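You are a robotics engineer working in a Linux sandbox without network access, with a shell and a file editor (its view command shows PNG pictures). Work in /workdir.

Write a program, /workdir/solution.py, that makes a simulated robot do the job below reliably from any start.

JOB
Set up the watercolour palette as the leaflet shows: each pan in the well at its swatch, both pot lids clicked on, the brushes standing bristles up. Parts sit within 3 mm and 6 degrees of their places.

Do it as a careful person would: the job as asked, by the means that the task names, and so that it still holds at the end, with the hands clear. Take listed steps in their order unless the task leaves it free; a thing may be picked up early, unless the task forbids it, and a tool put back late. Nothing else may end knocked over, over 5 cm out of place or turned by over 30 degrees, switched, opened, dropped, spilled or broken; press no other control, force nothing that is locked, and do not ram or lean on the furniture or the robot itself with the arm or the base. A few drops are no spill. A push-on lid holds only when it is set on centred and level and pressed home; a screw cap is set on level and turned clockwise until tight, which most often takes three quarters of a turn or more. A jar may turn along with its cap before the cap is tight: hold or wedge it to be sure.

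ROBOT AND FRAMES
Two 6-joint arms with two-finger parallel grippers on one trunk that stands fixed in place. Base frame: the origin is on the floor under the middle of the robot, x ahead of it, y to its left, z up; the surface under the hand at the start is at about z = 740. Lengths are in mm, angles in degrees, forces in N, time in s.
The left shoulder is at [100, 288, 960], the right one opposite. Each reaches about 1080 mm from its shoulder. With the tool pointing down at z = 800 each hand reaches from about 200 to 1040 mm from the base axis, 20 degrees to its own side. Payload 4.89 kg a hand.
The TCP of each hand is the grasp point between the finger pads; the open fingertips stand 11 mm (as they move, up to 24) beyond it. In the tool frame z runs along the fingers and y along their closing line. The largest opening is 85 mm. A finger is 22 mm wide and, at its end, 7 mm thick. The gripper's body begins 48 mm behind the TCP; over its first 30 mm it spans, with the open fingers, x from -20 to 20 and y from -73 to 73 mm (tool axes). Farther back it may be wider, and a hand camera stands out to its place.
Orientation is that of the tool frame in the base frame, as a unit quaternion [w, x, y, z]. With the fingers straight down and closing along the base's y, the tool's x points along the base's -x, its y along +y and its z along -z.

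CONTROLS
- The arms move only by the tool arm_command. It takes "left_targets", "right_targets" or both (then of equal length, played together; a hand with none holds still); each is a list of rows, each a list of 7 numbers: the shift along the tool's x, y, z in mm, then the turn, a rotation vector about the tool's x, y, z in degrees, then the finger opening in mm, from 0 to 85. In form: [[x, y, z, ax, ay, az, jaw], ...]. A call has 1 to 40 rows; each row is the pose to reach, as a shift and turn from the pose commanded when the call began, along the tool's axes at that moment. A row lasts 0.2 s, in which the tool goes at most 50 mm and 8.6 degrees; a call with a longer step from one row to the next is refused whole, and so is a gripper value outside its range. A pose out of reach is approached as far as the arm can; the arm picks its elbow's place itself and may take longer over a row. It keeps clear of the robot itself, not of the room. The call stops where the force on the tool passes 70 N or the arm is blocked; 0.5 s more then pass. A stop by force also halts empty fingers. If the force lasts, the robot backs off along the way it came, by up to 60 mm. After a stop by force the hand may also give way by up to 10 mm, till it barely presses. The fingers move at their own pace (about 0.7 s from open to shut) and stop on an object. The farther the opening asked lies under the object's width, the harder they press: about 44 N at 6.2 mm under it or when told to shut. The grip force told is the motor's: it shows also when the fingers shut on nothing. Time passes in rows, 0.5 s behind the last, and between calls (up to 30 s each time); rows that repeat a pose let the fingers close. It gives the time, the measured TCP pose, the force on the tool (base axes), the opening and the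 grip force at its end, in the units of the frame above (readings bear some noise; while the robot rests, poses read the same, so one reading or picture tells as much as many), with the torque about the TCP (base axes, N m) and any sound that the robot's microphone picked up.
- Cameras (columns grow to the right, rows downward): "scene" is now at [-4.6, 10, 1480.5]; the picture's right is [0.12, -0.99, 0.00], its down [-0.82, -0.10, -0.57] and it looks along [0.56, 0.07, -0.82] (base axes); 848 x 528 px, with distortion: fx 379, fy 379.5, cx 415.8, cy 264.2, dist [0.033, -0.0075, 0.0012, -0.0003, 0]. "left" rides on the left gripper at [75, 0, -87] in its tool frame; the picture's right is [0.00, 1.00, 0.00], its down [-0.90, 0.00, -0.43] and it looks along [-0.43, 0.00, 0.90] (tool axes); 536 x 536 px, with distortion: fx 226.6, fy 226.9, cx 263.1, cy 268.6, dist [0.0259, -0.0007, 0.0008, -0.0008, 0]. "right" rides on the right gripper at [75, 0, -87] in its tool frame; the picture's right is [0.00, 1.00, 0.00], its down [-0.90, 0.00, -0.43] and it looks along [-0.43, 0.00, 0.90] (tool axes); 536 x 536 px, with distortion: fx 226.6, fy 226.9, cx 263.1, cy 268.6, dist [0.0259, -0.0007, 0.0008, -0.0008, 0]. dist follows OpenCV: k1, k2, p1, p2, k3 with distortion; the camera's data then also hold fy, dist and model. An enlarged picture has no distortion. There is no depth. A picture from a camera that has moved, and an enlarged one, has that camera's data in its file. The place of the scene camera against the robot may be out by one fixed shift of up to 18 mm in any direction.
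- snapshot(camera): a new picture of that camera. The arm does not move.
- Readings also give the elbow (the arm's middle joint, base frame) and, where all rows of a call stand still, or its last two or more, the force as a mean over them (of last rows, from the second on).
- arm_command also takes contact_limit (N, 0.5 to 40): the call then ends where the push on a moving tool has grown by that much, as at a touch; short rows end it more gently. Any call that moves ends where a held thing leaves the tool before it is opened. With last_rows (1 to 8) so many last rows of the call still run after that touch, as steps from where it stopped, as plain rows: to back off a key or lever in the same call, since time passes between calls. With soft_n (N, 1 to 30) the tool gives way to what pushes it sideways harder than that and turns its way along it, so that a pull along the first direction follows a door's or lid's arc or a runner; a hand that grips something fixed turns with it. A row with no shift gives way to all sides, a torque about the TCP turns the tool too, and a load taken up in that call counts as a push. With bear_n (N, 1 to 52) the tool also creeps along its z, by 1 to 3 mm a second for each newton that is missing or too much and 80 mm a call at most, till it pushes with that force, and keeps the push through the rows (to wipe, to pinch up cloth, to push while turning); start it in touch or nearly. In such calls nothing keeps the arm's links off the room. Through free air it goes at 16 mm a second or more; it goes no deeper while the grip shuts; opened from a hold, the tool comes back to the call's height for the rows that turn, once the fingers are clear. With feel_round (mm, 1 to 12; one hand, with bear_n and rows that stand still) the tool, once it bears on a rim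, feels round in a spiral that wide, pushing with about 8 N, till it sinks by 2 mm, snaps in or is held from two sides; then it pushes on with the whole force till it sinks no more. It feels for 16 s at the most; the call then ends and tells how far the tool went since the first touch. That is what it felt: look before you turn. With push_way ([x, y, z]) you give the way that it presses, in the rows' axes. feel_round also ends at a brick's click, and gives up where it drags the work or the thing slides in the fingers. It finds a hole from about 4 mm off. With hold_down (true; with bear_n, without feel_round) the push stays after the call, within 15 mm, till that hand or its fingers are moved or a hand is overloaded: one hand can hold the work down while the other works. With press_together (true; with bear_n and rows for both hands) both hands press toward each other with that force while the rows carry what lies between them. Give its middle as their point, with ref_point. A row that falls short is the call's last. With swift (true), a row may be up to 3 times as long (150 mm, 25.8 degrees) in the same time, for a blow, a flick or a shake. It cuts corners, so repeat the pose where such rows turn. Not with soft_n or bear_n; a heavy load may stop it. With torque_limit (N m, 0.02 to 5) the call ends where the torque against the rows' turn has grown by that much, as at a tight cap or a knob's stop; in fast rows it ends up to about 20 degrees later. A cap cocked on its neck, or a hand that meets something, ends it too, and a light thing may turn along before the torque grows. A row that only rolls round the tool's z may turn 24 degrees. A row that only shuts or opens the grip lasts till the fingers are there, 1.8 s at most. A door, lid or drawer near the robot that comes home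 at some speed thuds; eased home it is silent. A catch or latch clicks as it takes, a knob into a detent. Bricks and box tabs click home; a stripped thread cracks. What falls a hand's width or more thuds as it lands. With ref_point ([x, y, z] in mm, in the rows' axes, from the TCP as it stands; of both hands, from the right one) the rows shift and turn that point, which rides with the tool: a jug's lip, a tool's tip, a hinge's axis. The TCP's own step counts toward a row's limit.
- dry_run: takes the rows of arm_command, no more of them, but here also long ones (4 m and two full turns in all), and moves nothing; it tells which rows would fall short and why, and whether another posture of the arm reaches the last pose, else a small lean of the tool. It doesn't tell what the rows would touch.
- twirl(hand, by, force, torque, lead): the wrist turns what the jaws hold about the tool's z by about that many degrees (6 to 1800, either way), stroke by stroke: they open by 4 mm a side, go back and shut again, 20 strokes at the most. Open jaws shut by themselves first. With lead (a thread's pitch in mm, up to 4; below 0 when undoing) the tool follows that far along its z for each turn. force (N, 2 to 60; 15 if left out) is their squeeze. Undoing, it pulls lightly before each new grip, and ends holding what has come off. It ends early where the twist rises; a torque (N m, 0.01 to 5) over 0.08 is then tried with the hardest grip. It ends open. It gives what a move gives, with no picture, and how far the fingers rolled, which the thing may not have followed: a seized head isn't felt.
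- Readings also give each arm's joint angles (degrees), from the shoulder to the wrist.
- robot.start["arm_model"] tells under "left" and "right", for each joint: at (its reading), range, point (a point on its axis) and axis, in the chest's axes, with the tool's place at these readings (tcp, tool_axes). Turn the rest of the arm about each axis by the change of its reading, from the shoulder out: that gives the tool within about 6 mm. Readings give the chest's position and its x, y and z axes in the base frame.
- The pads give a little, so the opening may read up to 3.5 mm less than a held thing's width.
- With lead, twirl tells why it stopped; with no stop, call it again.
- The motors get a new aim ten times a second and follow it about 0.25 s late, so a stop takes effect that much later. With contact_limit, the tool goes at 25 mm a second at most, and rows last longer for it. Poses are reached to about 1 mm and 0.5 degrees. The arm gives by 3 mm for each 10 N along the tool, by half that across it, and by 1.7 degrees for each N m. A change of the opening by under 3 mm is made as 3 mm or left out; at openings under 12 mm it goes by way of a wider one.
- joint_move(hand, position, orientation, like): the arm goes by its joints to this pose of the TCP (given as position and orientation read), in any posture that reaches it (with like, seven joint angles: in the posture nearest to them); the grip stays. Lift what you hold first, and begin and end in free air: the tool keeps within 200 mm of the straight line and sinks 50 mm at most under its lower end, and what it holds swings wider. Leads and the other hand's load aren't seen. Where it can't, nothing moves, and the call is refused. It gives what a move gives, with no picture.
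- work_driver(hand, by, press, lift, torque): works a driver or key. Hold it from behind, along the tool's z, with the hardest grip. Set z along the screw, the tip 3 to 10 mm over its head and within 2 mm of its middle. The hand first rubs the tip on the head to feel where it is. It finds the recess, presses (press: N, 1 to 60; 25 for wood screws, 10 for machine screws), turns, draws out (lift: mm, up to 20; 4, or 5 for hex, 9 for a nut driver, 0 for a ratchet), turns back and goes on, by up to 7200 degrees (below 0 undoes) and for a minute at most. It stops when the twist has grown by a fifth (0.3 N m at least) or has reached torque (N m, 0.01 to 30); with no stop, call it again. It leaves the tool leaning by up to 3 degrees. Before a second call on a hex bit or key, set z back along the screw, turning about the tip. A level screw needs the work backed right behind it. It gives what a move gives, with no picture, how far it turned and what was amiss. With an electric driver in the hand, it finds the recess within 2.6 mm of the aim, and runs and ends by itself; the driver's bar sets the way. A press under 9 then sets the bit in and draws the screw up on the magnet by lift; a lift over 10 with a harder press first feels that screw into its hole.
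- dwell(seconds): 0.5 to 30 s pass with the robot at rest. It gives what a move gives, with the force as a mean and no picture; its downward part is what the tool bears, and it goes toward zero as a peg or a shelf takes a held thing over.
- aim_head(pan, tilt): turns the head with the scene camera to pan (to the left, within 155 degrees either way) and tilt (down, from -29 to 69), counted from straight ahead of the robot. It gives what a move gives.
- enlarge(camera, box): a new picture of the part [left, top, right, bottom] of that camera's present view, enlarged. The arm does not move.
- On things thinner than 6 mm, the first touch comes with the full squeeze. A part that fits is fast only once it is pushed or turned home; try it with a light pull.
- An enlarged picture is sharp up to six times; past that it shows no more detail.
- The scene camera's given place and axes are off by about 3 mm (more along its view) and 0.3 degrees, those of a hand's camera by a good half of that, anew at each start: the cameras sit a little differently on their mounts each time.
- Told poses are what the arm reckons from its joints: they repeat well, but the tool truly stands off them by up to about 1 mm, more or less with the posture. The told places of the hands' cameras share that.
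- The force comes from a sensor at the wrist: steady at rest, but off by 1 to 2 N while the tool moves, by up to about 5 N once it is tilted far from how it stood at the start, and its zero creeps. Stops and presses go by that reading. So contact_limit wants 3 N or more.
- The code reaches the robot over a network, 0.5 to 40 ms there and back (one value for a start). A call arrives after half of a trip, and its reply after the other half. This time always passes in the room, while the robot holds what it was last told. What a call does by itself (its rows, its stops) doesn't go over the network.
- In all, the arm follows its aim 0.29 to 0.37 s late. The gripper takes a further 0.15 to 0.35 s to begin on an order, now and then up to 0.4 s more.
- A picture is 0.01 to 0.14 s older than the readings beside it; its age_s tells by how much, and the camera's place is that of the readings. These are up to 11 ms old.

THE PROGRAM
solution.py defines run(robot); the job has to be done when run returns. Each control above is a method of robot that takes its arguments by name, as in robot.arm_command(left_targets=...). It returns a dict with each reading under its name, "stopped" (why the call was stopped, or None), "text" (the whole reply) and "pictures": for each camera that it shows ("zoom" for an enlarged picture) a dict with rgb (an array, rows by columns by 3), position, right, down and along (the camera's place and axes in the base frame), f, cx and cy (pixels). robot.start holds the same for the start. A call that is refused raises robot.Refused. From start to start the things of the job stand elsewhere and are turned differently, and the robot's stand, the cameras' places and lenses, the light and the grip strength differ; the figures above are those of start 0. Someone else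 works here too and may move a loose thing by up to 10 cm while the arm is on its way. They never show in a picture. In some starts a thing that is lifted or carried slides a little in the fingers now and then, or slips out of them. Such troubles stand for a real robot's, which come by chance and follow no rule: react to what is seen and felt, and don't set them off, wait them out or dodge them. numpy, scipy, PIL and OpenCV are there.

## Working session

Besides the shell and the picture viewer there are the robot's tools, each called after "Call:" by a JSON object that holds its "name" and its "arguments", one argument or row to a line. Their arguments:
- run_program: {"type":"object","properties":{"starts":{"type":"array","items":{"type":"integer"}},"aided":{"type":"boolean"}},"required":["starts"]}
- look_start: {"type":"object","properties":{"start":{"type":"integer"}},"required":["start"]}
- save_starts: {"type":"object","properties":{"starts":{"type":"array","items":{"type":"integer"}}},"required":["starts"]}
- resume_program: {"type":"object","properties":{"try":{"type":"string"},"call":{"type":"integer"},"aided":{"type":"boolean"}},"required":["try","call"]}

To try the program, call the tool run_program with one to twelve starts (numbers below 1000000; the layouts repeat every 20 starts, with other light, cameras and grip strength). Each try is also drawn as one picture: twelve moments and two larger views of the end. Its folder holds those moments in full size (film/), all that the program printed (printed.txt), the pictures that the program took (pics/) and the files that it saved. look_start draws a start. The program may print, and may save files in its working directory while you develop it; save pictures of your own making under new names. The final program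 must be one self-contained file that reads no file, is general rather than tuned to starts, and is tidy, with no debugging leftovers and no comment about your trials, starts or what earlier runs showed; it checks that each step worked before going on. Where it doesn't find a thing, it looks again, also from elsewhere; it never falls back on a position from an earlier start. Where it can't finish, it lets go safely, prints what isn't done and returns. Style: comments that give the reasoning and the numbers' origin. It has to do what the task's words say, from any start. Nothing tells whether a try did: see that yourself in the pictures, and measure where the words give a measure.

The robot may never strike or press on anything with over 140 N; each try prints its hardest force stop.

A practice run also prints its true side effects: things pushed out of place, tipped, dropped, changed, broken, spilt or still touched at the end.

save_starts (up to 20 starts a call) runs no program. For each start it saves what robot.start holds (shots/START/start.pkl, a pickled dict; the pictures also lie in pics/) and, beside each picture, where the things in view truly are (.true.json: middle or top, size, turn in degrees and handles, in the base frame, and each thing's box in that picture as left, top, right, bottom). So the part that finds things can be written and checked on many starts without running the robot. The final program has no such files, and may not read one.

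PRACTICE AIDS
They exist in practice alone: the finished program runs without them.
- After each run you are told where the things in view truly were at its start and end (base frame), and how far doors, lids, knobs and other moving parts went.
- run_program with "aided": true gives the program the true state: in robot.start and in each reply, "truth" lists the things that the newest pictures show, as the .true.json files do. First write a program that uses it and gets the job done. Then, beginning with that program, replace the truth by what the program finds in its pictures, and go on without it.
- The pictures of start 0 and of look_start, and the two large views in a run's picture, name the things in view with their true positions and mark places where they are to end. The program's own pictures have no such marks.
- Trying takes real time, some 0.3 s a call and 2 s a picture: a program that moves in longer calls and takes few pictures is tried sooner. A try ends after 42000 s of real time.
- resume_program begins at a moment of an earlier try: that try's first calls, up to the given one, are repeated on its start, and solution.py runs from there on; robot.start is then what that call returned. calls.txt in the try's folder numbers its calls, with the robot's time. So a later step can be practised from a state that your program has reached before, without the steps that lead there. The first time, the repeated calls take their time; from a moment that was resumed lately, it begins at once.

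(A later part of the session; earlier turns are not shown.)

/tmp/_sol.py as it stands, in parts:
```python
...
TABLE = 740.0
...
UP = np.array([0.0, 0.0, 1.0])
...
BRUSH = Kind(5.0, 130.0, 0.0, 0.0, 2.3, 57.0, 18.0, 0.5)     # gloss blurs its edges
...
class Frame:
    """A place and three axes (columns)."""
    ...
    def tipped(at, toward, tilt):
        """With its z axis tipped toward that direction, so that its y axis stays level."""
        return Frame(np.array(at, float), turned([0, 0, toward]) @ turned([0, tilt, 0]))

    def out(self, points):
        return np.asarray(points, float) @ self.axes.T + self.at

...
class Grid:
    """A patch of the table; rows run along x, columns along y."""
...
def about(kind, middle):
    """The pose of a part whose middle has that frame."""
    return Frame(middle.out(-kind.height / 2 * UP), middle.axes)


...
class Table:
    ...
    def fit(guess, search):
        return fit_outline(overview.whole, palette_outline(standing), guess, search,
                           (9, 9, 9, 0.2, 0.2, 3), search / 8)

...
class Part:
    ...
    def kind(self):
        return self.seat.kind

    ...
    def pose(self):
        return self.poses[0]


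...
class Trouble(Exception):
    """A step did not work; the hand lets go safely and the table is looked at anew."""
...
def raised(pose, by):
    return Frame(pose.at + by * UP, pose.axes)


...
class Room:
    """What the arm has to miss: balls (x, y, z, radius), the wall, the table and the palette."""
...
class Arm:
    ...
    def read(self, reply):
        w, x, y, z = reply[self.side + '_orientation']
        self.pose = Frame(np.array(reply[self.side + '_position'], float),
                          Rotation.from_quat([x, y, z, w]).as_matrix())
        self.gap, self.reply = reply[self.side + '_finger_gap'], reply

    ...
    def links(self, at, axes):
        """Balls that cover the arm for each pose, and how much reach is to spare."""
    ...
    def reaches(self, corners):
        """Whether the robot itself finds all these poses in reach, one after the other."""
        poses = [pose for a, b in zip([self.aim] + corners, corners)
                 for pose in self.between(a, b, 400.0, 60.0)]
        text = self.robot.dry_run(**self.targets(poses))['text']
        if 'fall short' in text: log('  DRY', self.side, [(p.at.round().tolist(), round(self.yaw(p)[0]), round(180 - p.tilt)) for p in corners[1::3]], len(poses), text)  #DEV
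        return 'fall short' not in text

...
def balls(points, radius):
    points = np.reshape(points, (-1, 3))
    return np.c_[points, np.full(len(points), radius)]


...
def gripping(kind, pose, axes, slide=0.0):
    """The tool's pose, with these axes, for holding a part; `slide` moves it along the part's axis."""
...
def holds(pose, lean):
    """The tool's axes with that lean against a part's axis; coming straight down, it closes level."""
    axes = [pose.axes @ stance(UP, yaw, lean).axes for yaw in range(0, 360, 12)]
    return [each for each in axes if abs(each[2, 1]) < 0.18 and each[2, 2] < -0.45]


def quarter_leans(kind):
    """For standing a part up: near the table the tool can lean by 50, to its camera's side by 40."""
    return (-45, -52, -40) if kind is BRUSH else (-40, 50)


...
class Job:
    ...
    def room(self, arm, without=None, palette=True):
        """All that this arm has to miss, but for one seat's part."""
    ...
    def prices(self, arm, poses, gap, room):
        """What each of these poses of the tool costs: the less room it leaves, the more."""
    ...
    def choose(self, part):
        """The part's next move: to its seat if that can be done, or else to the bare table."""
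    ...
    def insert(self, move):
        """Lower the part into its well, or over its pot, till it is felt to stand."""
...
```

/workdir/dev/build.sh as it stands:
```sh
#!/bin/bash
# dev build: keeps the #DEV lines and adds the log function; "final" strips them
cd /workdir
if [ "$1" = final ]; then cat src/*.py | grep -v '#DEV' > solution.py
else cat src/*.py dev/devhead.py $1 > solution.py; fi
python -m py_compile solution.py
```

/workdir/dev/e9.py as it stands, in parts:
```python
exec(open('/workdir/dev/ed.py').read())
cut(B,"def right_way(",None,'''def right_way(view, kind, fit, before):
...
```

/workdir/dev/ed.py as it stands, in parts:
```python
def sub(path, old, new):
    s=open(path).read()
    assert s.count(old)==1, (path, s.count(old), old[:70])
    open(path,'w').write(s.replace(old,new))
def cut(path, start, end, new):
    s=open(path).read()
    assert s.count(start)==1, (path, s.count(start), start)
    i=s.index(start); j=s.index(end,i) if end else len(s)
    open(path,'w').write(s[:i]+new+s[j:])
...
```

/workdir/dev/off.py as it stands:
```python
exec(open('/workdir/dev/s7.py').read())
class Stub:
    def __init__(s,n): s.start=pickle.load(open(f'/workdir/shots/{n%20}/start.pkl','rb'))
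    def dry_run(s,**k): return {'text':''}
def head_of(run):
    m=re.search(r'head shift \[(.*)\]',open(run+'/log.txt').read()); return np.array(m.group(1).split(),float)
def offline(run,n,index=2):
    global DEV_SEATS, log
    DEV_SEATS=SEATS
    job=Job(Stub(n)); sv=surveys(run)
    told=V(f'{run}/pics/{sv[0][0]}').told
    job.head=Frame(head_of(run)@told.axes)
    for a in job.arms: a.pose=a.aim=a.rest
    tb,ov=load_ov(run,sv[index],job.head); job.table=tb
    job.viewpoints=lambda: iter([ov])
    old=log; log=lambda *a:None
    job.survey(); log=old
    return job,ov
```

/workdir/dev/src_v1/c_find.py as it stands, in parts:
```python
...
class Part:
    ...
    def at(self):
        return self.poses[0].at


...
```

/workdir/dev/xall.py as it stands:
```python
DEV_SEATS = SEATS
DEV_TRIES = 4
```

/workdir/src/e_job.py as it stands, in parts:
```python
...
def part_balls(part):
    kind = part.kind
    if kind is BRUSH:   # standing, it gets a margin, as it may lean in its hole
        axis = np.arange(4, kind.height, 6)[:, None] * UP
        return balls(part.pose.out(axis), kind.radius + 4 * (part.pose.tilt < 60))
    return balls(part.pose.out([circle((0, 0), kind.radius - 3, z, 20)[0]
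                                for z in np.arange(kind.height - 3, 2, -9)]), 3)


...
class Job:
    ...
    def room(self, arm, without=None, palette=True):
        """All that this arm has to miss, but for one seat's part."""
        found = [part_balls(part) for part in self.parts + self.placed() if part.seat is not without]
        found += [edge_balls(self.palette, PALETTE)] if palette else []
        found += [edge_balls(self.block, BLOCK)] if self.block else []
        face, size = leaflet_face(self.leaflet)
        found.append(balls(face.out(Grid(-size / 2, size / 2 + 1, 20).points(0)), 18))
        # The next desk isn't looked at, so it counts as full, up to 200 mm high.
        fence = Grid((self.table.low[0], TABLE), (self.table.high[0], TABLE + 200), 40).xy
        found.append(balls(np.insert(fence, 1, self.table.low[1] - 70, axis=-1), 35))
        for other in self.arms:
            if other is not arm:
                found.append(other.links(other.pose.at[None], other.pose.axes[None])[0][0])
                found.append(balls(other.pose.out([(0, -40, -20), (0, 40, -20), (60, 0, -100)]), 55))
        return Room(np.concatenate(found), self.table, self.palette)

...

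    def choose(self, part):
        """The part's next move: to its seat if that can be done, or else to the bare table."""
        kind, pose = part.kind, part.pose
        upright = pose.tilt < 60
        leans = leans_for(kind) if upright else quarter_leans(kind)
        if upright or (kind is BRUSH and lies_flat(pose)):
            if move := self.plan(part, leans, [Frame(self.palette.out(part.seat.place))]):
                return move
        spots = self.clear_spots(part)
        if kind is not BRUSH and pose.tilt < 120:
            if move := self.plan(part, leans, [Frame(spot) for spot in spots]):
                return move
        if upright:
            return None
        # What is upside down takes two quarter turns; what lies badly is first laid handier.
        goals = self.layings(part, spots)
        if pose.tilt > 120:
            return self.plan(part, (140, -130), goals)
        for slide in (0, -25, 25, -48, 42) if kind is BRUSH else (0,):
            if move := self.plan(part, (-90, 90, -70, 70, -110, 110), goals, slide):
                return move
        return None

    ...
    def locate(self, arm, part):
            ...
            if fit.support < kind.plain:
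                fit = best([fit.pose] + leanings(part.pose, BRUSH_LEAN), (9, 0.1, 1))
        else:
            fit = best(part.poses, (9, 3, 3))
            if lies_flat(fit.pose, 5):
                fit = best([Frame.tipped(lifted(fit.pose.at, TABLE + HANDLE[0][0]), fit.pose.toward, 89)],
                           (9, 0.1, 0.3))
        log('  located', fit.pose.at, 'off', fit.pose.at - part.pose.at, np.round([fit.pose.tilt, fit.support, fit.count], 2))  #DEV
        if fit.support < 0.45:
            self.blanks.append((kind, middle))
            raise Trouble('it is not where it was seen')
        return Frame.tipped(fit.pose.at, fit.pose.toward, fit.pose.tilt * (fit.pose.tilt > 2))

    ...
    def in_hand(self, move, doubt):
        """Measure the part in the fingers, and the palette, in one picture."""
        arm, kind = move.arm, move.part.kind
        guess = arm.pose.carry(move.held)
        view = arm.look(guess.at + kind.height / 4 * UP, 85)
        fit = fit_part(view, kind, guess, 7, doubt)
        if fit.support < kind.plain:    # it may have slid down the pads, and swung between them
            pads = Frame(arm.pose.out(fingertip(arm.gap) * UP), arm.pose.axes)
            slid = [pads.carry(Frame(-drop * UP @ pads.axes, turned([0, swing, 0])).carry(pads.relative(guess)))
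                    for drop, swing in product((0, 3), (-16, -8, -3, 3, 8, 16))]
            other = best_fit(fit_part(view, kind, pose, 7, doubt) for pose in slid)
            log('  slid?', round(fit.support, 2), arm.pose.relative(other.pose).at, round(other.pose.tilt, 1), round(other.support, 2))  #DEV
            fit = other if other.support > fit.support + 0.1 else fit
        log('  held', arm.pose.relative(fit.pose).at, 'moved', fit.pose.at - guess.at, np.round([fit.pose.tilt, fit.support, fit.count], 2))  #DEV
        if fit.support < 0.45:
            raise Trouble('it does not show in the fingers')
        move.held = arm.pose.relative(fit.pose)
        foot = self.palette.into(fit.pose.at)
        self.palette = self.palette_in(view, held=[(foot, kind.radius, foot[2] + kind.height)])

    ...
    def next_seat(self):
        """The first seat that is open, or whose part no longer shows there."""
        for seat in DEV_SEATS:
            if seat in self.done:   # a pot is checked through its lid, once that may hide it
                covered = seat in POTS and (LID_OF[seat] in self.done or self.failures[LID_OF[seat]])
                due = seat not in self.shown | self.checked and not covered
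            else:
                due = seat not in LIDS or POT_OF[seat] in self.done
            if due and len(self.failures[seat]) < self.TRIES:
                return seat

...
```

```bash
cd /workdir && cat src/c_find.py
```

```text
# ------------------------------------------------- finding things from afar

class Overview:
    """Enlarged pictures from one place, read as one picture."""

    def __init__(self, whole, tiles, table):
        self.whole, self.views, self.eye = whole, tiles, whole.frame.at
        points = Grid(table.low, table.high, 20.0).points(TABLE)
        self.ground = commonest(tone(whole.colours(points[whole.shows(points)])))   # the table's tone

    def best(self, point):
        return max(self.views, key=lambda view: view.inset(view.project(point)))

    def colours(self, points):
        """Each from the picture that has the point farthest from its border."""
        places = [view.project(points) for view in self.views]
        choice = np.argmax([view.inset(uv) for view, uv in zip(self.views, places)], 0)
        return np.choose(choice[..., None], [view.pixels(uv) for view, uv in zip(self.views, places)])

    def shade(self, points):
        """The tones at these points, less the table's."""
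        return tone(self.colours(points)) - self.ground

    def at_height(self, point, z):
        """The point at height z on the same line of sight."""
        return self.eye + (point - self.eye) * (z - self.eye[2]) / (point[..., 2:] - self.eye[2])


def ramp(value, none, full):
    """0 at `none`, 1 at `full`, straight between."""
    return np.clip((value - none) / (full - none), 0, 1)


def unlike(a, b):
    """Distance between tones; brightness counts less, as shadows and glare change it."""
    return np.linalg.norm((a - b) * (0.7, 1.0, 1.3), axis=-1)


def unlike_handle(shade, paint):
    """The same for a glossy handle; red differs from wood mostly in its lack of green."""
    return np.linalg.norm((shade - paint) * (0, 0.6, 1.6), axis=-1)


def same_hue(shade, other):
    off = shade - other
    return (np.linalg.norm(off[..., 1:], axis=-1) < 0.11) & (np.abs(off[..., 0]) < 0.45)


def commonest(shades):
    """The middle tone of the commonest colour."""
    common = shades[(unlike(shades[:, None], shades) < 0.06).sum(1).argmax()]
    return np.median(shades[same_hue(shades, common)], 0)


@dataclass
class Table:
    low: np.ndarray     # near right corner
    high: np.ndarray    # far left corner


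def find_table(view):
    """The largest patch of the colour that is commonest within the arms' reach."""
    grid = Grid((100, -650), (1350, 950), 4.0)
    shade = tone(view.colours(grid.points(TABLE)))
    near = shade[(np.abs(grid.xy - (650, 150)) < (350, 400)).all(-1)][::37]
    alike = same_hue(shade, commonest(near)).astype(np.uint8)
    alike = cv2.morphologyEx(alike, cv2.MORPH_OPEN, np.ones((5, 5)))
    _, labels, stats, _ = cv2.connectedComponentsWithStats(alike, connectivity=4)
    top = labels == 1 + stats[1:, cv2.CC_STAT_AREA].argmax()
    return Table(*np.percentile(grid.xy[top], [0.2, 99.8], axis=0))


def match_shape(grid, evidence, z, reach, inside, around, yaws):
    """Where the evidence is high `inside` a shape and low `around` it: pose and contrast."""
    span = np.arange(-(reach // grid.step), reach // grid.step + 1) * grid.step
    window = lifted(np.stack(np.meshgrid(span, span, indexing='ij'), -1))
    best = None, -np.inf
    for yaw in yaws:
        local = np.abs(Frame.level((0, 0, 0), yaw).into(window))[..., :2]
        plus = (local < inside).all(-1)
        minus = (local < around).all(-1) & ~plus
        kernel = plus / plus.sum() - minus / minus.sum()
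        score = cv2.filter2D(evidence.astype(np.float32), -1, kernel, borderType=cv2.BORDER_REPLICATE)
        cell = np.unravel_index(score.argmax(), score.shape)
        if score[cell] > best[1]:
            best = Frame.level(lifted(grid.place(cell), z), yaw), score[cell]
    return best


def woodness(shade):
    """Both woods are redder than the table by 0.6 to 0.9, paper only by 0.3."""
    return ramp(shade[..., 1], 0.35, 0.55) * ramp(np.abs(shade[..., 2] - 0.07), 0.3, 0.2)


def hidden(view, points, frame, size, margin=0.0):
    """Whether the points lie in or behind a box that hangs under that frame."""
    high = size * (0.5, 0.5, 0) + margin
    return view.crosses(points, frame, -high - size * UP, high)


def find_palette(overview, table, standing, before=None):
    def fit(guess, search):
        return fit_outline(overview.whole, palette_outline(standing), guess, search,
                           (9, 9, 9, 0.2, 0.2, 3), search / 8)

    if before and (still := fit(before, 8)).support > 0.8:
        return still
    grid = Grid(table.low, table.high, 4.0)
    top = TABLE + PALETTE[2]
    wood = woodness(overview.shade(grid.points(top)))
    rough, _ = match_shape(grid, wood, top, 200, PALETTE[:2] / 2, PALETTE[:2] / 2 + 16,
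                           range(0, 180, 4))
    # Only the wells and swatches tell which way round it lies.
    return best_fit(fit(rough.nudged(np.r_[0, 0, 0, 0, 0, turn]), 36) for turn in (0, 180))


def leaflet_outline(_):
    """The card's frame lies in the middle of its foot, x pointing away from the robot."""
    half, rise = LEAFLET[0] / 2, np.array([LEAFLET[1], 0, LEAFLET[2]]) / 4
    corners = np.array([(0, -half, 0), (0, half, 0)])
    return joined(line(*corners, 60), *[line(corner, corner + rise, 12) for corner in corners])


def leaflet_face(leaflet):
    """The printed face as a box that hangs under a frame."""
    _, back, height = LEAFLET
    slope = Frame(np.array([back, 0, height]) / 2, turned([0, -np.degrees(np.arctan2(height, back)), 0]))
    return leaflet.carry(slope), np.array([np.hypot(back, height), LEAFLET[0], 3.0])


def find_leaflet(overview, table, palette, before):
    grid = Grid(table.low, table.high, 4.0)
    points = grid.points(TABLE)
    card = ramp(np.linalg.norm(overview.shade(points)[..., 1:], axis=-1), 0.1, 0.2)
    card[hidden(overview.whole, points, palette, PALETTE, 5)] = 0
    # A strip along its foot is card, with bare table in front and at both ends.
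    half = np.array([24, LEAFLET[0] / 2])
    strip, _ = match_shape(grid, card, TABLE, 240, half, half + 16, range(-39, 40, 3))
    rough = Frame(strip.out([-half[0], 0, 0]), strip.axes)
    return best_fit(fit_outline(overview.whole, leaflet_outline, guess, 20, (9, 9, 0.1, 0.1, 0.1, 3), 3)
                    for guess in (before, rough) if guess)


def find_block(overview, table, screens, before):
    grid = Grid(table.low, table.high, 3.0)
    points = grid.points(TABLE + BLOCK[2])
    wood = woodness(overview.shade(points))
    for frame, size in screens:
        wood[hidden(overview.whole, lifted(overview.at_height(points, TABLE), TABLE), frame, size, 3)] = 0
    rough, _ = match_shape(grid, wood, points[0, 0, 2], 90, BLOCK[:2] / 2, BLOCK[:2] / 2 + 24,
                           range(0, 180, 5))
    return best_fit(fit_outline(overview.best(guess.at), block_outline, guess, 20, (9, 9, 0.1, 0.1, 0.1, 9), 10)
                    for guess in (before, rough) if guess)


def block_outline(eye):
    """Its top, and the foot of the sides that face the eye."""
    points, ways = top_outline(BLOCK, 3.0)
    outward = np.cross(ways, UP)
    seen = ((eye - points) * outward).sum(-1) > 0
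    return joined((points, ways), (points[seen] - BLOCK * UP, ways[seen]))


def read_paints(overview, palette):
    """The tones, against the table's, of the pans' swatches and the rings round the brush holes."""
    marks = {seat: swatch_frame(seat).out(line((-4, 0, 0), (4, 0, 0), 9)[0]) for seat in PANS}
    marks.update({seat: circle(seat.place[:2], 8.7, 0)[0] for seat in BRUSHES})
    return {seat: np.median(overview.shade(palette.out(points)), 0) for seat, points in marks.items()}


def ring_votes(rgb, radii):
    """For each radius, how much of a circle about each cell lies on edges that follow it."""
    shade = cv2.GaussianBlur(tone(rgb), (0, 0), 0.8)
    slope = np.gradient(shade, axis=0) + 1j * np.gradient(shade, axis=1)
    # Squaring doubles the angle, so that an edge counts the same from light to dark or back.
    edges = (slope ** 2).sum(-1) / ((np.abs(slope) ** 2).sum(-1) + 0.02 ** 2)
    offset = np.arange(-26, 27)[:, None] + 1j * np.arange(-26, 27)
    for radius in radii:
        ring = np.exp(-((np.abs(offset) - radius) / 0.9) ** 2)
        kernel = ring / ring.sum() * np.exp(2j * np.angle(offset))
        yield sum(cv2.filter2D(part(edges).astype(np.float32), -1, part(kernel))
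                  for part in (np.real, np.imag))


class Circles:
    """How well the top of each kind of round part would fit, all over the table."""
    LEVEL = TABLE + PAN.height

    def __init__(self, overview, table):
        self.overview, self.grid = overview, Grid(table.low - 25, table.high + 25, 1.0)
        kinds, eye = (PAN, DISH, POT, LID), overview.eye[2]
        radii = [(k.radius + k.inner) / 2 * (eye - self.LEVEL) / (eye - TABLE - k.height) for k in kinds]
        self.votes = dict(zip(kinds, ring_votes(overview.colours(self.grid.points(self.LEVEL)), radii)))

    def peaks(self):
        """Points whose lines of sight pass through the middle of a circle."""
        best = np.max(list(self.votes.values()), 0)
        cells = np.argwhere((best == maximum_filter(best, 25)) & (best > 0.45))
        return lifted(self.grid.place(cells), self.LEVEL)

    def near(self, point, kind):
        """The best circle within 3 mm of that line of sight: its place at that height, and its vote."""
        cell = np.rint(self.overview.at_height(point, self.LEVEL)[:2] - self.grid.low).astype(int)
        i, j = np.clip(cell - 3, 0, np.array(self.grid.xy.shape[:2]) - 7)
        patch = self.votes[kind][i:i + 7, j:j + 7]
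        cell = np.add(np.unravel_index(patch.argmax(), patch.shape), (i, j))
        return self.overview.at_height(lifted(self.grid.place(cell), self.LEVEL), point[2]), patch.max()


@dataclass(eq=False)
class Part:
    seat: Seat          # where it belongs
    poses: list         # where its foot may be, the likeliest first

    @property
    def kind(self):
        return self.seat.kind

    @property
    def pose(self):
        return self.poses[0]


class Scene:
    """The parts as one overview shows them.  `known` holds those that are found already."""
    # A part costs 0.1 to 0.4 (see `rate`), wells and chance edges 0.6 and more.
    LIMIT = 0.55

    def __init__(self, overview, table, palette, block, leaflet, paints, blanks):
        self.overview, self.table, self.palette, self.block = overview, table, palette, block
        self.screen, self.paints, self.blanks = leaflet_face(leaflet), paints, blanks
        self.circles = Circles(overview, table)

    def doubts(self, kind, point):
        """How often a hand has looked in vain for such a part on that line of sight."""
        return sum(other is kind and apart(self.overview.at_height(point, blank[2]), blank) < 20
                   for other, blank in self.blanks)

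    def looks(self, seat):
        """The tones on rings of that part's top, by their radius."""
        if seat.kind is PAN:    # its thin white rim takes on some of the paint's tone
            paint = self.paints[seat]
            return {4: paint, 8: paint, 12: paint, 15.9: 0.75 * WHITE + 0.25 * paint}
        return {DISH: {6: WHITE - 0.15 * BRIGHTER, 12: WHITE - 0.15 * BRIGHTER, 20.7: WHITE},
                POT: {6: STEEL, 12: STEEL, 17.2: STEEL + 0.3 * BRIGHTER},
                LID: {6: BLACK, 12: BLACK, 17.5: BLACK}}[seat.kind]

    def rate(self, seat, point):
        """The place near that point that is most like the part's top, and how unlike it that is."""
        top, vote = self.circles.near(point, seat.kind)
        looks = self.looks(seat)
        rings = np.array([circle(top[:2], radius, top[2], 24)[0] for radius in looks])
        off = self.overview.shade(rings) - np.array(list(looks.values()))[:, None]
        off[..., 0] -= 0.6 * np.median(off[..., 0])     # shadow on all of it counts little
        return top, np.median(unlike(off, 0), 1).mean() + 1 - vote

    def stands(self, seat, foot):
        """Whether that brush stands there; it has the colour of the ring round its seat."""
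        # The handle's foot may be hidden behind the other brush, and it may lean a little.
        across = unit(np.cross(UP, foot - self.overview.eye))
        handle = foot + np.arange(36, 84, 2)[:, None, None] * UP + np.arange(-3, 4)[:, None] * across
        log('brush cost', seat.name, foot, np.minimum(unlike_handle(self.overview.shade(handle), self.paints[seat]).min(1), 0.6).mean())  #DEV
        return np.minimum(unlike_handle(self.overview.shade(handle), self.paints[seat]).min(1), 0.6).mean() < 0.3

    def shows(self, seat):
        """Whether the seat holds its part."""
        def cost(other):
            return self.rate(other, self.palette.out(other.place) + other.kind.height * UP)[1]

        if seat.kind is BRUSH:
            return self.stands(seat, self.palette.out(seat.place))
        # A lid and its pot show at nearly the same place, and the lid hides the pot.
        rivals = [cost(POT_OF[seat])] if seat in LIDS else []
        return cost(seat) < min([self.LIMIT] + rivals) or (seat in POTS and self.shows(LID_OF[seat]))

    def taken(self, points, known):
        """Whether these points lie in line with the leaflet or with the top of a known part."""
        taken = hidden(self.overview.whole, self.overview.at_height(points, TABLE + 6), *self.screen)
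        for part in known:
            top = part.pose.out(part.kind.height * UP)
            taken |= apart(self.overview.at_height(points, top[2]), top) < part.kind.radius - 3
        return taken

    def resting_poses(self, kind, top):
        """One picture gives only the line of sight: where on it could the part rest?"""
        def foot(z):
            return self.overview.at_height(top, z + kind.height) - kind.height * UP

        def outside(point):
            return box_distance(self.palette.into(point)[:2], -PALETTE[:2] / 2, PALETTE[:2] / 2)

        places = [self.palette.out(seat.place) for seat in SEATS
                  if seat.kind is kind or (seat.kind.radius > kind.radius and seat not in LIDS)]
        feet = [foot(place[2]) for place in places if apart(foot(place[2]), place) < 4]
        if outside(foot(TABLE)) > kind.radius - 6:
            feet.append(foot(TABLE))
        if outside(foot(self.palette.at[2])) < 0:   # on the wood, or on seated pans
            feet += [foot(self.palette.at[2]), foot(self.palette.at[2] + PAN.height - PAN.depth)]
        feet.append(foot(TABLE + PALETTE[2] / 2))   # leaning on something
        return [Frame(place) for place in feet]

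    def round_parts(self, seats, known):
        """The parts for these seats that show a circle; a pan's seat is the swatch of its colour."""
        spots = self.circles.peaks()
        spots = spots[~self.taken(spots, known)]
        cost, tops = np.full((len(seats), len(spots) + len(seats)), self.LIMIT), {}
        for (i, seat), (j, spot) in product(enumerate(seats), enumerate(spots)):
            tops[i, j], cost[i, j] = self.rate(seat, self.overview.at_height(spot, TABLE + seat.kind.height))
            cost[i, j] += 0.2 * self.doubts(seat.kind, spot)
        log('cost', cost[linear_sum_assignment(cost)])  #DEV
        return [Part(seats[i], self.resting_poses(seats[i].kind, tops[i, j]))
                for i, j in zip(*linear_sum_assignment(cost)) if j < len(spots)]

    def upright_parts(self, seats, known):
        """The parts for these seats that stand straight, the brushes in one of the four holes."""
        found = [Part(seat, [self.palette.carry(Frame(np.array(seat.place)))])
                 for seat in seats if self.shows(seat)]
        found = [part for part in found if not self.doubts(part.kind, middle_of(part.kind, part.pose))]
        seats = [seat for seat in seats if all(part.seat is not seat for part in found)]
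        found += self.round_parts([seat for seat in seats if seat.kind is not BRUSH], known + found)
        holes = list(self.block.out(BLOCK_FEET)) if self.block else []
        holes += [self.palette.out(seat.place) for seat in BRUSHES]
        for seat in seats:
            if seat.kind is BRUSH:
                found += [Part(seat, [Frame(foot)]) for foot in holes if self.stands(seat, foot)][:1]
        return found

    def strange(self, points, known):
        """How surely these points show something that is no table, wood, mark or known thing."""
        view, shade = self.overview.whole, self.overview.shade(points)
        on_table = self.overview.at_height(points, TABLE)
        on_wood = self.palette.into(self.overview.at_height(points, self.palette.at[2]))
        free = ~hidden(view, on_table, *self.screen, 5)
        free &= box_distance(on_table[..., :2], self.table.low, self.table.high) < -8
        for frame, size in ((self.palette, PALETTE), (self.block, BLOCK)):
            if frame:
                free &= ~hidden(view, on_table, frame, size, 4) | (woodness(shade) < 0.5)
        for seat in PANS:
            free &= apart(on_wood, seat.place[:2] + SWATCH) > 10
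        for seat in BRUSHES:
            free &= apart(on_wood, seat.place) > 13
        for part in known:
            for z in np.arange(0, part.kind.height + 4, 4.0):
                axis = part.pose.out(z * UP)
                free &= apart(self.overview.at_height(points, axis[2]), axis) > part.kind.radius + 3
        # Shadows keep the table's hue to within 0.08; black and steel differ from it by 0.11 or more.
        hue = np.linalg.norm(cv2.GaussianBlur(shade[..., 1:], (0, 0), 1), axis=-1)
        return free * ramp(hue, 0.07, 0.12)

    def stray_part(self, seat, known):
        """A part that has fallen over shows no circle, so it is taken to be the largest strange thing."""
        kind, grid = seat.kind, Grid(self.table.low - 15, (REACH, self.table.high[1]), 1.5)
        points = grid.points(TABLE + min(kind.height / 2, kind.radius))
        strange = self.strange(points, known)
        if kind is BRUSH:
            return self.fallen_brush(seat, grid, points, strange)
        strange = cv2.morphologyEx(strange, cv2.MORPH_OPEN, np.ones((3, 3)))
        cover = cv2.GaussianBlur(strange, (0, 0), 0.7 * kind.radius / grid.step)
        spots = [(cover[cell] / 3 ** self.doubts(kind, points[cell]), points[cell])
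                 for cell in zip(*np.nonzero((cover == maximum_filter(cover, 21)) & (cover > 0.12)))]
        log('strays', [(p[:2].round().tolist(), c.round(2)) for c, p in spots])  #DEV
        share, middle = max(spots, key=lambda spot: spot[0], default=(0, None))
        return Part(seat, self.resting_poses(kind, middle + kind.height / 2 * UP)) if share > 0.12 else None

    def fallen_brush(self, seat, grid, points, strange):
        """A stripe of the handle's colour; which end is its foot, and how high it lies, is left open."""
        paint = ramp(unlike_handle(self.overview.shade(points), self.paints[seat]), 0.45, 0.2) * strange
        half = np.array([(HANDLE[-1][1] - HANDLE[0][1]) / 2, 3.5])
        stripe, contrast = match_shape(grid, paint, points[0, 0, 2], 54, half, half + 7, range(0, 180, 3))
        log('stripe', stripe.at, stripe.yaw, contrast)  #DEV
        poses = []
        for turn, (foot, tip) in product((0, 180), BRUSH_RESTS):
            way = Frame.level(stripe.at, stripe.yaw + turn)
            ends = [self.overview.at_height(way.out((x, 0, 0)), TABLE + BRUSH.radius + z)
                    for x, z in ((-half[0] - HANDLE[0][1], foot), (half[0], tip))]
            lying = Frame(ends[0], np.tile(unit(ends[1] - ends[0]), (3, 1)).T)
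            poses.append(Frame.tipped(lying.at, lying.toward, lying.tilt))
        return Part(seat, poses) if contrast > 0.2 else None
```

View /workdir/start0/pics/000_scene.png

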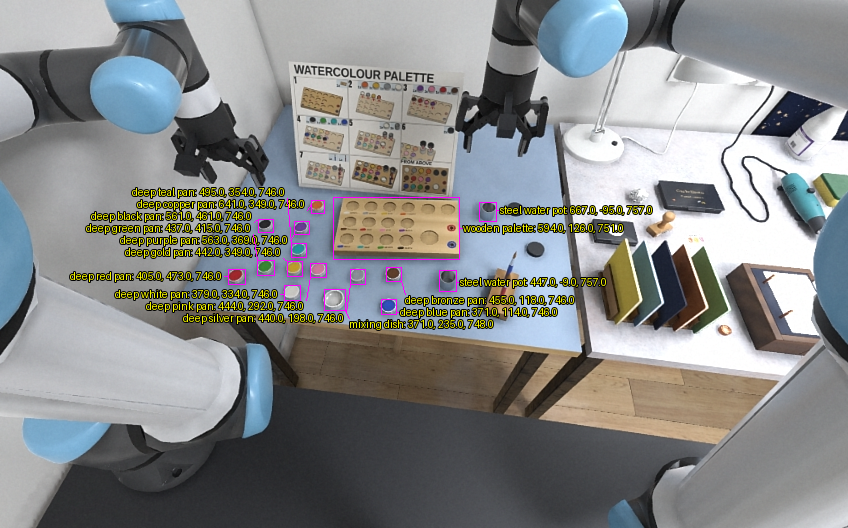

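```bash
cd /workdir && cp -r src dev/src_v5 && cat dev/ed.py && cat dev/s7.py | head -60 && cat dev/xd.py && nproc
```

```text
def sub(path, old, new):
    s=open(path).read()
    assert s.count(old)==1, (path, s.count(old), old[:70])
    open(path,'w').write(s.replace(old,new))
def cut(path, start, end, new):
    s=open(path).read()
    assert s.count(start)==1, (path, s.count(start), start)
    i=s.index(start); j=s.index(end,i) if end else len(s)
    open(path,'w').write(s[:i]+new+s[j:])
A='/workdir/src/a_head.py'; B='/workdir/src/b_view.py'; C='/workdir/src/c_find.py'; D='/workdir/src/d_arm.py'; J='/workdir/src/e_job.py'
exec(open('/workdir/dev/t.py').read())
import os,re
def surveys(run):
    fs=sorted(f[:-4] for f in os.listdir(run+'/pics') if f.endswith('.png'))
    fs.sort(key=lambda f:int(f.split('_')[0]))
    return [fs[i:i+6] for i in range(1,len(fs)-5) if fs[i].endswith('scene') and all(f.endswith('zoom') for f in fs[i+1:i+6])]
def load_ov(run,names,head=None):
    vs=[V(f'{run}/pics/{n}',None,head) for n in names]
    tb=find_table(vs[0]); return tb,Overview(vs[1],vs[2:],tb)
# practice only: let each chosen part fall on its first way, tipped at random, to try the recovery
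DEV_SEATS = SEATS
class Dropper(Job):
    def __init__(self, robot):
        super().__init__(robot)
        self.rng = np.random.default_rng(int(abs(robot.start['left_position'][0]) * 10) + SEED)
        self.todo = set(PANS[i] for i in self.rng.choice(12, 4, replace=False)) | set(DISHES + POTS[:1] + LIDS[:1] + BRUSHES)
    def carry(self, move, tool, goal):
        seat, arm, kind = move.part.seat, move.arm, move.part.kind
        if seat not in self.todo:
            return super().carry(move, tool, goal)
        self.todo.discard(seat)
        room, load = self.room(arm, seat), load_of(kind, move.held)
        for _ in range(200):
            share = self.rng.uniform(0.15, 1.0)
            at = move.part.pose.at + share * (goal.at - move.part.pose.at)
            lean = self.rng.choice([-38, -30, 30, 40, 48])
            axes = stance(UP, arm.yaw(tool)[0] + self.rng.uniform(-60, 60), lean).axes
            foot = lifted(at, TABLE + 42 + self.rng.uniform(0, 25))
            pose = Frame(foot - axes @ move.held.at, axes)
            if abs(arm.yaw(pose)[1]) < 150 and arm.clearance([pose], arm.jaw + 20, room, load)[0] > 3 and arm.reaches([raised(pose, 40), pose]):
                break
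        arm.travel(pose, room, pose.at[2] + 10, load, step=30.0)
        arm.set_jaw(2 * kind.radius + 14)
        log('DROPPED', seat.name, foot, self.palette.into(foot), lean)
        self.robot.dwell(seconds=2)
        self.carrying = False
        arm.go(raised(arm.aim, 60))
        raise Trouble('dropped on purpose')
SEED = 1
def run(robot):
    Dropper(robot).run()
2
```

```bash
cd /workdir && cat > /tmp/e.py <<'EOF'
exec(open('/workdir/dev/ed.py').read())
cut(J,"        # The next desk isn't looked at","        return Room(np.concatenate(found)","""        # The next desk counts as full, up to 200 mm high.  Its lamp stands 520 mm high, and begins
        # 370 mm from the table's near edge and 110 mm beside it (measured in the head's pictures).
        (near, right), far = self.table.low, self.table.high[0]
        for ahead, aside, height in ((0, 35, 200), (370, 100, 520)):
            fence = Grid((near + ahead, TABLE), (far, TABLE + height), 40).xy
            found.append(balls(np.insert(fence, 1, right - aside - 35, axis=-1), 35))
        for other in self.arms:
            if other is not arm:    # with a margin, as the robot keeps its arms well apart
                found.append(other.links(other.pose.at[None], other.pose.axes[None])[0][0] + (0, 0, 0, 20))
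                found.append(balls(other.pose.out([(0, -40, -20), (0, 40, -20), (60, 0, -100)]), 75))
""")
cut(J,"        kind = part.kind\n        goals = [about(kind, Frame.tipped(spot","    def choose(self","""        kind, handy = part.kind, set()
        goals = [about(kind, Frame.tipped(spot + kind.radius * UP, toward, 90))
                 for spot, toward in product(spots, range(0, 360, 30))]
        for arm, lean in product(self.arms, quarter_leans(kind)[:2] if goals else ()):
            takes = [gripping(kind, goal, holds(goal, lean)[0]) for goal in goals]
            price = self.prices(arm, takes, 2 * (kind.radius + self.TAKE), self.room(arm, part.seat))
            handy |= {i for i, take in enumerate(takes)
                      if i not in handy and price[i] < 2 and arm.reaches([raised(take, 90), take])}
        return [goals[i] for i in sorted(handy)]

""")
sub(J,"        if fit.support < kind.plain:    # it may have slid down the pads, and swung between them\n",
"        if kind is not BRUSH and fit.support < kind.plain:  # it may have slid down the pads, and swung\n")
sub(J,"""        if fit.support < 0.45:
            raise Trouble('it does not show in the fingers')""","""        if fit.support < 0.55 * kind.plain:
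            raise Trouble('it does not show in the fingers')""")
EOF
python /tmp/e.py && dev/build.sh dev/xall.py && head -30 dev/t.py && 
(python dev/o12.py runs/014_start0 runs/022_start1 runs/029_start2 runs/015_start3 runs/020_start4 runs/029_start5 runs/015_start6 runs/029_start7 runs/015_start8 runs/020_start9 > /tmp/o12a.txt 2>&1 &
python dev/o12.py runs/021_start10 runs/021_start13 runs/021_start14 runs/021_start15 runs/023_start11 runs/023_start12 runs/023_start17 runs/023_start18 runs/023_start19 runs/029_start16 > /tmp/o12b.txt 2>&1; wait); cat /tmp/o12a.txt /tmp/o12b.txt
```

```text
import sys,glob,json,pickle,time
import numpy as np, cv2
from PIL import Image
np.set_printoptions(precision=2,suppress=True,linewidth=170)
sys.path.insert(0,'/workdir/dev')
from vlib import sheet
_src=''.join(open(f).read() for f in sorted(glob.glob('/workdir/src/*.py')))+'\nlog=print\n'
open('/tmp/_sol.py','w').write(_src)
exec(compile(_src,'/tmp/_sol.py','exec'))
def pic(path):
    path=path.replace('.png','')
    d=json.load(open(path+'.json')); d['rgb']=np.array(Image.open(path+'.png').convert('RGB')); return d
NOM=Frame(np.array([75.,0,-87.]),np.array([[0,1,0],[-0.9026,0,-0.4305],[-0.4305,0,0.9026]]).T)
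def V(path,gap=None,mount=None):
    v=View(pic(path),mount or Frame(np.zeros(3)))
    if gap is not None:
        v.tool=v.frame.carry(NOM.relative(Frame(np.zeros(3)))); v.gap=gap
    return v
def draw(v,outline,pose,im=None,col=(0,255,0),k=1):
    im=cv2.resize(v.rgb.astype(np.uint8),None,fx=k,fy=k,interpolation=cv2.INTER_CUBIC) if im is None else im
    P=pose.out(outline(pose.into(v.frame.at))[0]); s=v.shows(P)
    for uv in v.project(P[s]): cv2.circle(im,tuple(np.rint(((uv+.5)*k-.5)*8).astype(int)),6,col,-1,cv2.LINE_AA,3)
    return im
def truth(s):
    th={}
    for c in ['scene','left','right']:
        for t in json.load(open(f'/workdir/shots/{s%20}/pics/000_{c}.true.json'))['things']: th[(t['name'],tuple(t['centre']))]=t
    return list(th.values())
def eul(f): return Rotation.from_matrix(f.axes).as_euler('xyz',degrees=True)
runs/014_start0 9 ['red pan left lean -17 cost 1.8', 'black pan left lean -25 cost 2.2', 'inner lid left lean 0 cost 1.8', 'outer lid right lean 0 cost 1.9']
runs/022_start1 12 ['red pan left lean -9 cost 1.9', 'green pan left lean -25 cost 2.4', 'black pan left lean 9 cost 1.8', 'inner lid right lean -9 cost 2.4', 'outer lid right lean 0 cost 1.9']
runs/029_start2 9 ['copper pan left lean -9 cost 1.7', 'red pan left lean -17 cost 2.1', 'green pan left lean -25 cost 2.2', 'black pan left lean -9 cost 1.8', 'inner lid right lean 0 cost 1.9', 'outer lid right lean 0 cost 2.0']
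runs/015_start3 8 ['red pan left lean -25 cost 2.5', 'green pan left lean -33 cost 2.9', 'black pan left lean 9 cost 1.7', 'inner lid right lean 0 cost 1.9', 'outer lid right lean 0 cost 1.9']
runs/020_start4 7 ['white pan left lean -17 cost 1.7', 'red pan left lean -33 cost 2.5', 'black pan left lean -25 cost 2.3', 'inner lid right lean 0 cost 1.8', 'outer lid right lean 0 cost 1.8']
runs/029_start5 8 ['black pan left lean -25 cost 2.4', 'inner lid left lean 0 cost 1.9', 'outer lid right lean 0 cost 1.8']
runs/015_start6 12 ['red pan left lean -33 cost 2.9', 'green pan left lean -25 cost 2.5', 'black pan left lean 17 cost 2.3', 'inner lid right lean -9 cost 2.2', 'outer lid right lean 0 cost 1.9']
runs/029_start7 11 ['white pan left lean -17 cost 1.6', 'green pan left lean -25 cost 2.4', 'black pan left lean -17 cost 1.9', 'inner lid right lean 0 cost 1.9', 'outer lid left lean -9 cost 2.1']
runs/015_start8 12 ['red pan left lean -25 cost 2.4', 'green pan left lean -25 cost 2.2', 'black pan left lean 17 cost 2.1', 'inner lid right lean -9 cost 2.3', 'outer lid right lean 0 cost 1.8']
runs/020_start9 12 ['white pan left lean -33 cost 2.4', 'red pan left lean -9 cost 1.6', 'green pan left lean -25 cost 2.3', 'black pan left lean -25 cost 2.4', 'inner lid right lean 0 cost 1.9', 'outer lid right lean 0 cost 1.9']
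runs/021_start10 10 ['white pan left lean -25 cost 1.8', 'teal pan left lean -17 cost 2.0', 'black pan left lean 17 cost 2.2', 'inner lid right lean 0 cost 1.8', 'outer lid right lean 0 cost 1.8']
runs/021_start13 9 ['red pan left lean -17 cost 2.2', 'green pan left lean -9 cost 1.6', 'black pan left lean -17 cost 2.2', 'inner lid right lean -9 cost 2.5', 'outer lid left lean -9 cost 2.2']
runs/021_start14 11 ['white pan left lean -25 cost 1.9', 'red pan left lean -9 cost 1.9', 'black pan left lean -9 cost 2.6', 'inner lid right lean 0 cost 2.0', 'outer lid right lean 0 cost 1.9']
runs/021_start15 8 ['white pan left lean -25 cost 1.8', 'inner lid left lean 0 cost 1.8', 'outer lid right lean 0 cost 1.9']
runs/023_start11 7 ['red pan left lean -17 cost 1.8', 'outer pot right lean -17 cost 2.0', 'inner lid left lean -9 cost 2.1', 'outer lid left lean 0 cost 1.9']
runs/023_start12 9 ['black pan left lean -17 cost 2.2', 'inner lid left lean 0 cost 2.1', 'outer lid left lean 0 cost 2.0']
runs/023_start17 10 ['red pan left lean -17 cost 1.9', 'black pan left lean -17 cost 2.1', 'inner lid right lean 0 cost 1.8', 'outer lid right lean 0 cost 1.9']
runs/023_start18 9 ['black pan left lean -17 cost 2.0', 'inner lid right lean 0 cost 1.8', 'outer lid left lean -9 cost 2.1']
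runs/023_start19 9 ['red pan left lean -33 cost 2.5', 'black pan left lean -17 cost 1.9', 'inner lid left lean 0 cost 1.9', 'outer lid right lean 0 cost 2.0']
runs/029_start16 10 ['green pan left lean -33 cost 2.5', 'black pan left lean -17 cost 2.1', 'inner lid right lean 0 cost 1.8', 'outer lid right lean 0 cost 1.8']
```

```bash
cd /workdir && sed -i 's/for seat in DEV_SEATS:/for seat in SEATS:/' src/e_job.py && dev/build.sh final && wc solution.py && awk '{ if (length($0)>100) n100++; if (length($0)>110) n110++; if (length($0)>115) n115++ } END {print n100, n110, n115}' solution.py && python -m pyflakes solution.py 2>&1 | head; python -m pycodestyle --max-line-length=110 solution.py 2>&1 | head; awk 'length($0)>105 {print FILENAME": "FNR": "length($0)": "$0}' src/*.py | grep -v '#DEV'
```

```text
 1798 11385 90164 solution.py
86 15 3
python3.13: No module named pyflakes
python3.13: No module named pycodestyle
src/a_head.py: 47: 109: BRUSH_RESTS = [(0, 0), (22, 22), (30, 30), (0, 14), (0, 28), (28, 8), (40, 20), (24, 38), (42, 28), (30, 52)]
src/b_view.py: 277: 108:                           *[circle(s.place[:2], s.kind.radius + PLAY, 0, 32) for s in PANS + DISHES + POTS],
src/b_view.py: 435: 109:     if kind is PAN:     # its rim is lighter than the paint's edge by 0.2 or more; its foot's bevel is darker
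src/c_find.py: 151: 106:         wood[hidden(overview.whole, lifted(overview.at_height(points, TABLE), TABLE), frame, size, 3)] = 0
src/c_find.py: 154: 112:     return best_fit(fit_outline(overview.best(guess.at), block_outline, guess, 20, (9, 9, 0.1, 0.1, 0.1, 9), 10)
src/c_find.py: 265: 113:         return np.minimum(unlike_handle(self.overview.shade(handle), self.paints[seat]).min(1), 0.6).mean() < 0.3
src/c_find.py: 310: 109:             tops[i, j], cost[i, j] = self.rate(seat, self.overview.at_height(spot, TABLE + seat.kind.height))
src/c_find.py: 353: 106:         """A part that has fallen over shows no circle, so it is taken to be the largest strange thing."""
src/c_find.py: 365: 108:         return Part(seat, self.resting_poses(kind, middle + kind.height / 2 * UP)) if share > 0.12 else None
src/c_find.py: 371: 106:         stripe, contrast = match_shape(grid, paint, points[0, 0, 2], 54, half, half + 7, range(0, 180, 3))
src/d_arm.py: 85: 106:         spans = [(at - 110 * along, wrist - 20 * along, 5, 48), (wrist, knee, 4, 48), (knee, knee, 1, 70),
src/d_arm.py: 229: 107:         touched = self.command(self.between(start, raised(start, -by), max(2.5, by / 39)), contact_limit=4)
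src/d_arm.py: 253: 109:         picture = self.robot.enlarge(camera=self.side, box=np.r_[corner, corner + size].astype(int).tolist())
src/e_job.py: 79: 111:     return [(np.minimum(a.min(0), b.min(0)), np.maximum(a.max(0), b.max(0))) for a, b in zip(rings, rings[1:])]
src/e_job.py: 128: 117:         uv = whole.project(box_corners(lifted(self.table.low - 20, TABLE), lifted(self.table.high + 20, TABLE + 40)))
src/e_job.py: 132: 112:         return Overview(picture(np.r_[first, last]), [picture(np.r_[c, c + size]) for c in corners], self.table)
src/e_job.py: 149: 111:         return [(pose.at, seat.kind.radius, pose.at[2] + seat.kind.height) for seat, pose in self.done.items()]
src/e_job.py: 160: 115:         block = find_block(overview, self.table, [(self.palette, PALETTE), leaflet_face(self.leaflet)], self.block)
src/e_job.py: 172: 113:             scene = Scene(overview, self.table, self.palette, self.block, self.leaflet, self.paints, self.blanks)
src/e_job.py: 206: 107:                 found.append(other.links(other.pose.at[None], other.pose.axes[None])[0][0] + (0, 0, 0, 20))
src/e_job.py: 236: 106:             return np.r_[np.ravel([np.r_[(pose.at - palette.at) / 0.3, turn_between(pose, palette) / 0.08]
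src/e_job.py: 281: 114:         return np.where((free > 0) & above & (twist < 155), 4 * np.exp(-free.clip(0) / 4) + 0.002 * twist, np.inf)
src/e_job.py: 289: 108:             cost = 0.2 * rank + 0.001 * np.mean([apart(arm.base, p.at) for p in [pose, *(goals or ())[:1]]])
src/e_job.py: 291: 108:                 takes = [raised(take, headroom(kind, pose, take) + 30 * (pose.tilt > 60)) for take in takes]
src/e_job.py: 306: 116:                 price += [0.002 * (abs(arm.yaw(leave)[0] - arm.yaw(move.take)[0]) + apart(goal.at, goals[0].at) / 2)
src/e_job.py: 308: 113:                 move.leave, move.goal, cost = leaves[price.argmin()], ends[price.argmin()][0], cost + price.min()
src/e_job.py: 329: 107:         for spot in grid[good][np.argsort(0.1 * apart(grid, part.pose.at)[good] - room[good].clip(0, 80))]:
src/e_job.py: 377: 115:         arm.travel(raised(grip, headroom(part.kind, part.pose, grip) + 35), self.room(arm, part.seat), self.CRUISE)
src/e_job.py: 393: 113:                 fit = best([fit.pose] + [each for pose in part.poses for each in tumbles(kind, pose)], (9, 9, 9))
src/e_job.py: 403: 106:                 fit = best([Frame.tipped(lifted(fit.pose.at, TABLE + HANDLE[0][0]), fit.pose.toward, 89)],
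src/e_job.py: 455: 109:         move.held = Frame(move.held.at * (1, 0, 1), np.array([np.cross((0, 1, 0), axis), (0, 1, 0), axis]).T)
src/e_job.py: 474: 112:             slid = [pads.carry(Frame(-drop * UP @ pads.axes, turned([0, swing, 0])).carry(pads.relative(guess)))
src/e_job.py: 527: 120:         arm.go(raised(arm.aim, min(headroom(part.kind, part.pose, arm.aim) + 30, self.CRUISE + 10 - arm.aim.at[2])), 12)
```

```bash
cd /workdir && awk 'length($0)>100 && length($0)<=105 {print FILENAME":"FNR": "$0}' src/*.py | grep -v '#DEV' | sed 's/^src\///'
```

```text
a_head.py:45: HANDLE = [(3.8, 2.3), (4.3, 48.0), (5.0, 66.0), (4.4, 86.0)]    # radius and height, up to the ferrule
b_view.py:230:         return joined(*[flanks(eye, a, b, int(b[1] - a[1]) // 2) for a, b in zip(profile, profile[1:])],
b_view.py:231:                       *[facing(*end, eye) for end in (HANDLE[-1:] if sunk else (HANDLE[0], HANDLE[-1]))])
b_view.py:380:     return fit_outline(view, part_outline(kind, sunk), guess, search, sigma, 4.0 * (guess.tilt > 60))
b_view.py:419:     return [about(kind, Frame.tipped(lifted(middle, ground + half_height(kind, tilt)), toward, tilt))
b_view.py:431:         return max(fits, key=lambda each: each.support + 0.1 * each.pose.axes[:, 2] @ before.axes[:, 2])
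c_find.py:11:         self.ground = commonest(tone(whole.colours(points[whole.shows(points)])))   # the table's tone
c_find.py:20:         return np.choose(choice[..., None], [view.pixels(uv) for view, uv in zip(self.views, places)])
c_find.py:85:         score = cv2.filter2D(evidence.astype(np.float32), -1, kernel, borderType=cv2.BORDER_REPLICATE)
c_find.py:129:     slope = Frame(np.array([back, 0, height]) / 2, turned([0, -np.degrees(np.arctan2(height, back)), 0]))
c_find.py:142:     return best_fit(fit_outline(overview.whole, leaflet_outline, guess, 20, (9, 9, 0.1, 0.1, 0.1, 3), 3)
c_find.py:170:     return {seat: np.median(overview.shade(palette.out(points)), 0) for seat, points in marks.items()}
c_find.py:194:         radii = [(k.radius + k.inner) / 2 * (eye - self.LEVEL) / (eye - TABLE - k.height) for k in kinds]
c_find.py:195:         self.votes = dict(zip(kinds, ring_votes(overview.colours(self.grid.points(self.LEVEL)), radii)))
c_find.py:204:         """The best circle within 3 mm of that line of sight: its place at that height, and its vote."""
c_find.py:209:         return self.overview.at_height(lifted(self.grid.place(cell), self.LEVEL), point[2]), patch.max()
c_find.py:263:         handle = foot + np.arange(36, 84, 2)[:, None, None] * UP + np.arange(-3, 4)[:, None] * across
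c_find.py:276:         return cost(seat) < min([self.LIMIT] + rivals) or (seat in POTS and self.shows(LID_OF[seat]))
c_find.py:280:         taken = hidden(self.overview.whole, self.overview.at_height(points, TABLE + 6), *self.screen)
c_find.py:305:         """The parts for these seats that show a circle; a pan's seat is the swatch of its colour."""
c_find.py:320:         found = [part for part in found if not self.doubts(part.kind, middle_of(part.kind, part.pose))]
c_find.py:327:                 found += [Part(seat, [Frame(foot)]) for foot in holes if self.stands(seat, foot)][:1]
c_find.py:348:         # Shadows keep the table's hue to within 0.08; black and steel differ from it by 0.11 or more.
c_find.py:362:                  for cell in zip(*np.nonzero((cover == maximum_filter(cover, 21)) & (cover > 0.12)))]
c_find.py:368:         """A stripe of the handle's colour; which end is its foot, and how high it lies, is left open."""
c_find.py:369:         paint = ramp(unlike_handle(self.overview.shade(points), self.paints[seat]), 0.45, 0.2) * strange
d_arm.py:32:         wood = box_distance(self.palette.into(points), -PALETTE * (0.5, 0.5, 1), PALETTE * (0.5, 0.5, 0))
d_arm.py:44:         self.base = np.add(robot.start['chest position'], robot.start['arm_model'][side]['point'][0])
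d_arm.py:68:         twist = (np.degrees(np.arctan2(-pose.axes[0, 1], pose.axes[1, 1])) - ahead + 180) % 360 - 180
e_job.py:24:     """The tool's pose, with these axes, for holding a part; `slide` moves it along the part's axis."""
e_job.py:27:     if kind is not BRUSH and pose.tilt > 60 and not -6 < lowest(kind, pose) - TABLE - PALETTE[2] < -2:
e_job.py:42:     """The tool's axes with that lean against a part's axis; coming straight down, it closes level."""
e_job.py:48:     """For standing a part up: near the table the tool can lean by 50, to its camera's side by 40."""
e_job.py:53:     """The tool's leans against a part's axis, best first; a brush has to pass the gripper's body."""
e_job.py:69:     """The tool's pose, turned as little as can be, that gives the held part the goal's foot and axis."""
e_job.py:135:         """Overviews from the head and, for as long as more are asked for, from high over the table."""
e_job.py:139:             place = arm.base + unit(lifted(middle - arm.base[:2])) * min(apart(middle, arm.base), 520)
e_job.py:175:                 self.shown = {done for done in self.done if done not in BRUSHES and scene.shows(done)}
e_job.py:178:             missing = [other for other in SEATS if other not in self.done and not self.part_for(other)]
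e_job.py:193:         found = [part_balls(part) for part in self.parts + self.placed() if part.seat is not without]
e_job.py:207:                 found.append(balls(other.pose.out([(0, -40, -20), (0, 40, -20), (60, 0, -100)]), 75))
e_job.py:230:             return Frame(np.zeros(3)).nudged(x[:6]), self.palette.nudged(np.r_[x[6:8], 0, 0, 0, x[8]])
e_job.py:256:         if seen.support < 0.6 or np.linalg.norm(shift) > 30:    # told: 18 mm, and some more on its mount
e_job.py:277:         tips = np.array([pose.out(box_corners((-11, -gap / 2 - 7, 0), (11, gap / 2 + 7, fingertip(gap))))
e_job.py:299:                     price += [0.3 + (take.axes[:, 1] @ failed.take.axes[:, 1] > 0.87) for take in takes]
e_job.py:325:                        box_distance(self.palette.into(grid)[:, :2], -PALETTE[:2] / 2, PALETTE[:2] / 2),
e_job.py:341:             price = self.prices(arm, takes, 2 * (kind.radius + self.TAKE), self.room(arm, part.seat))
e_job.py:383:         others = [other.pose.at for other in self.parts + self.placed() if other.seat is not part.seat]
e_job.py:386:             fits = [fit_part(view, kind, guess, 12, doubt, self.sunk(kind, guess)) for guess in guesses]
e_job.py:472:         if kind is not BRUSH and fit.support < kind.plain:  # it may have slid down the pads, and swung
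e_job.py:506:                 arm.go(arm.push(6, 5))      # that may be a mere graze, from which its bevel guides it in
e_job.py:511:             if seat.kind is BRUSH:      # its foot has met the rim, which tells how far down it hangs
e_job.py:638:                 covered = seat in POTS and (LID_OF[seat] in self.done or self.failures[LID_OF[seat]])
```

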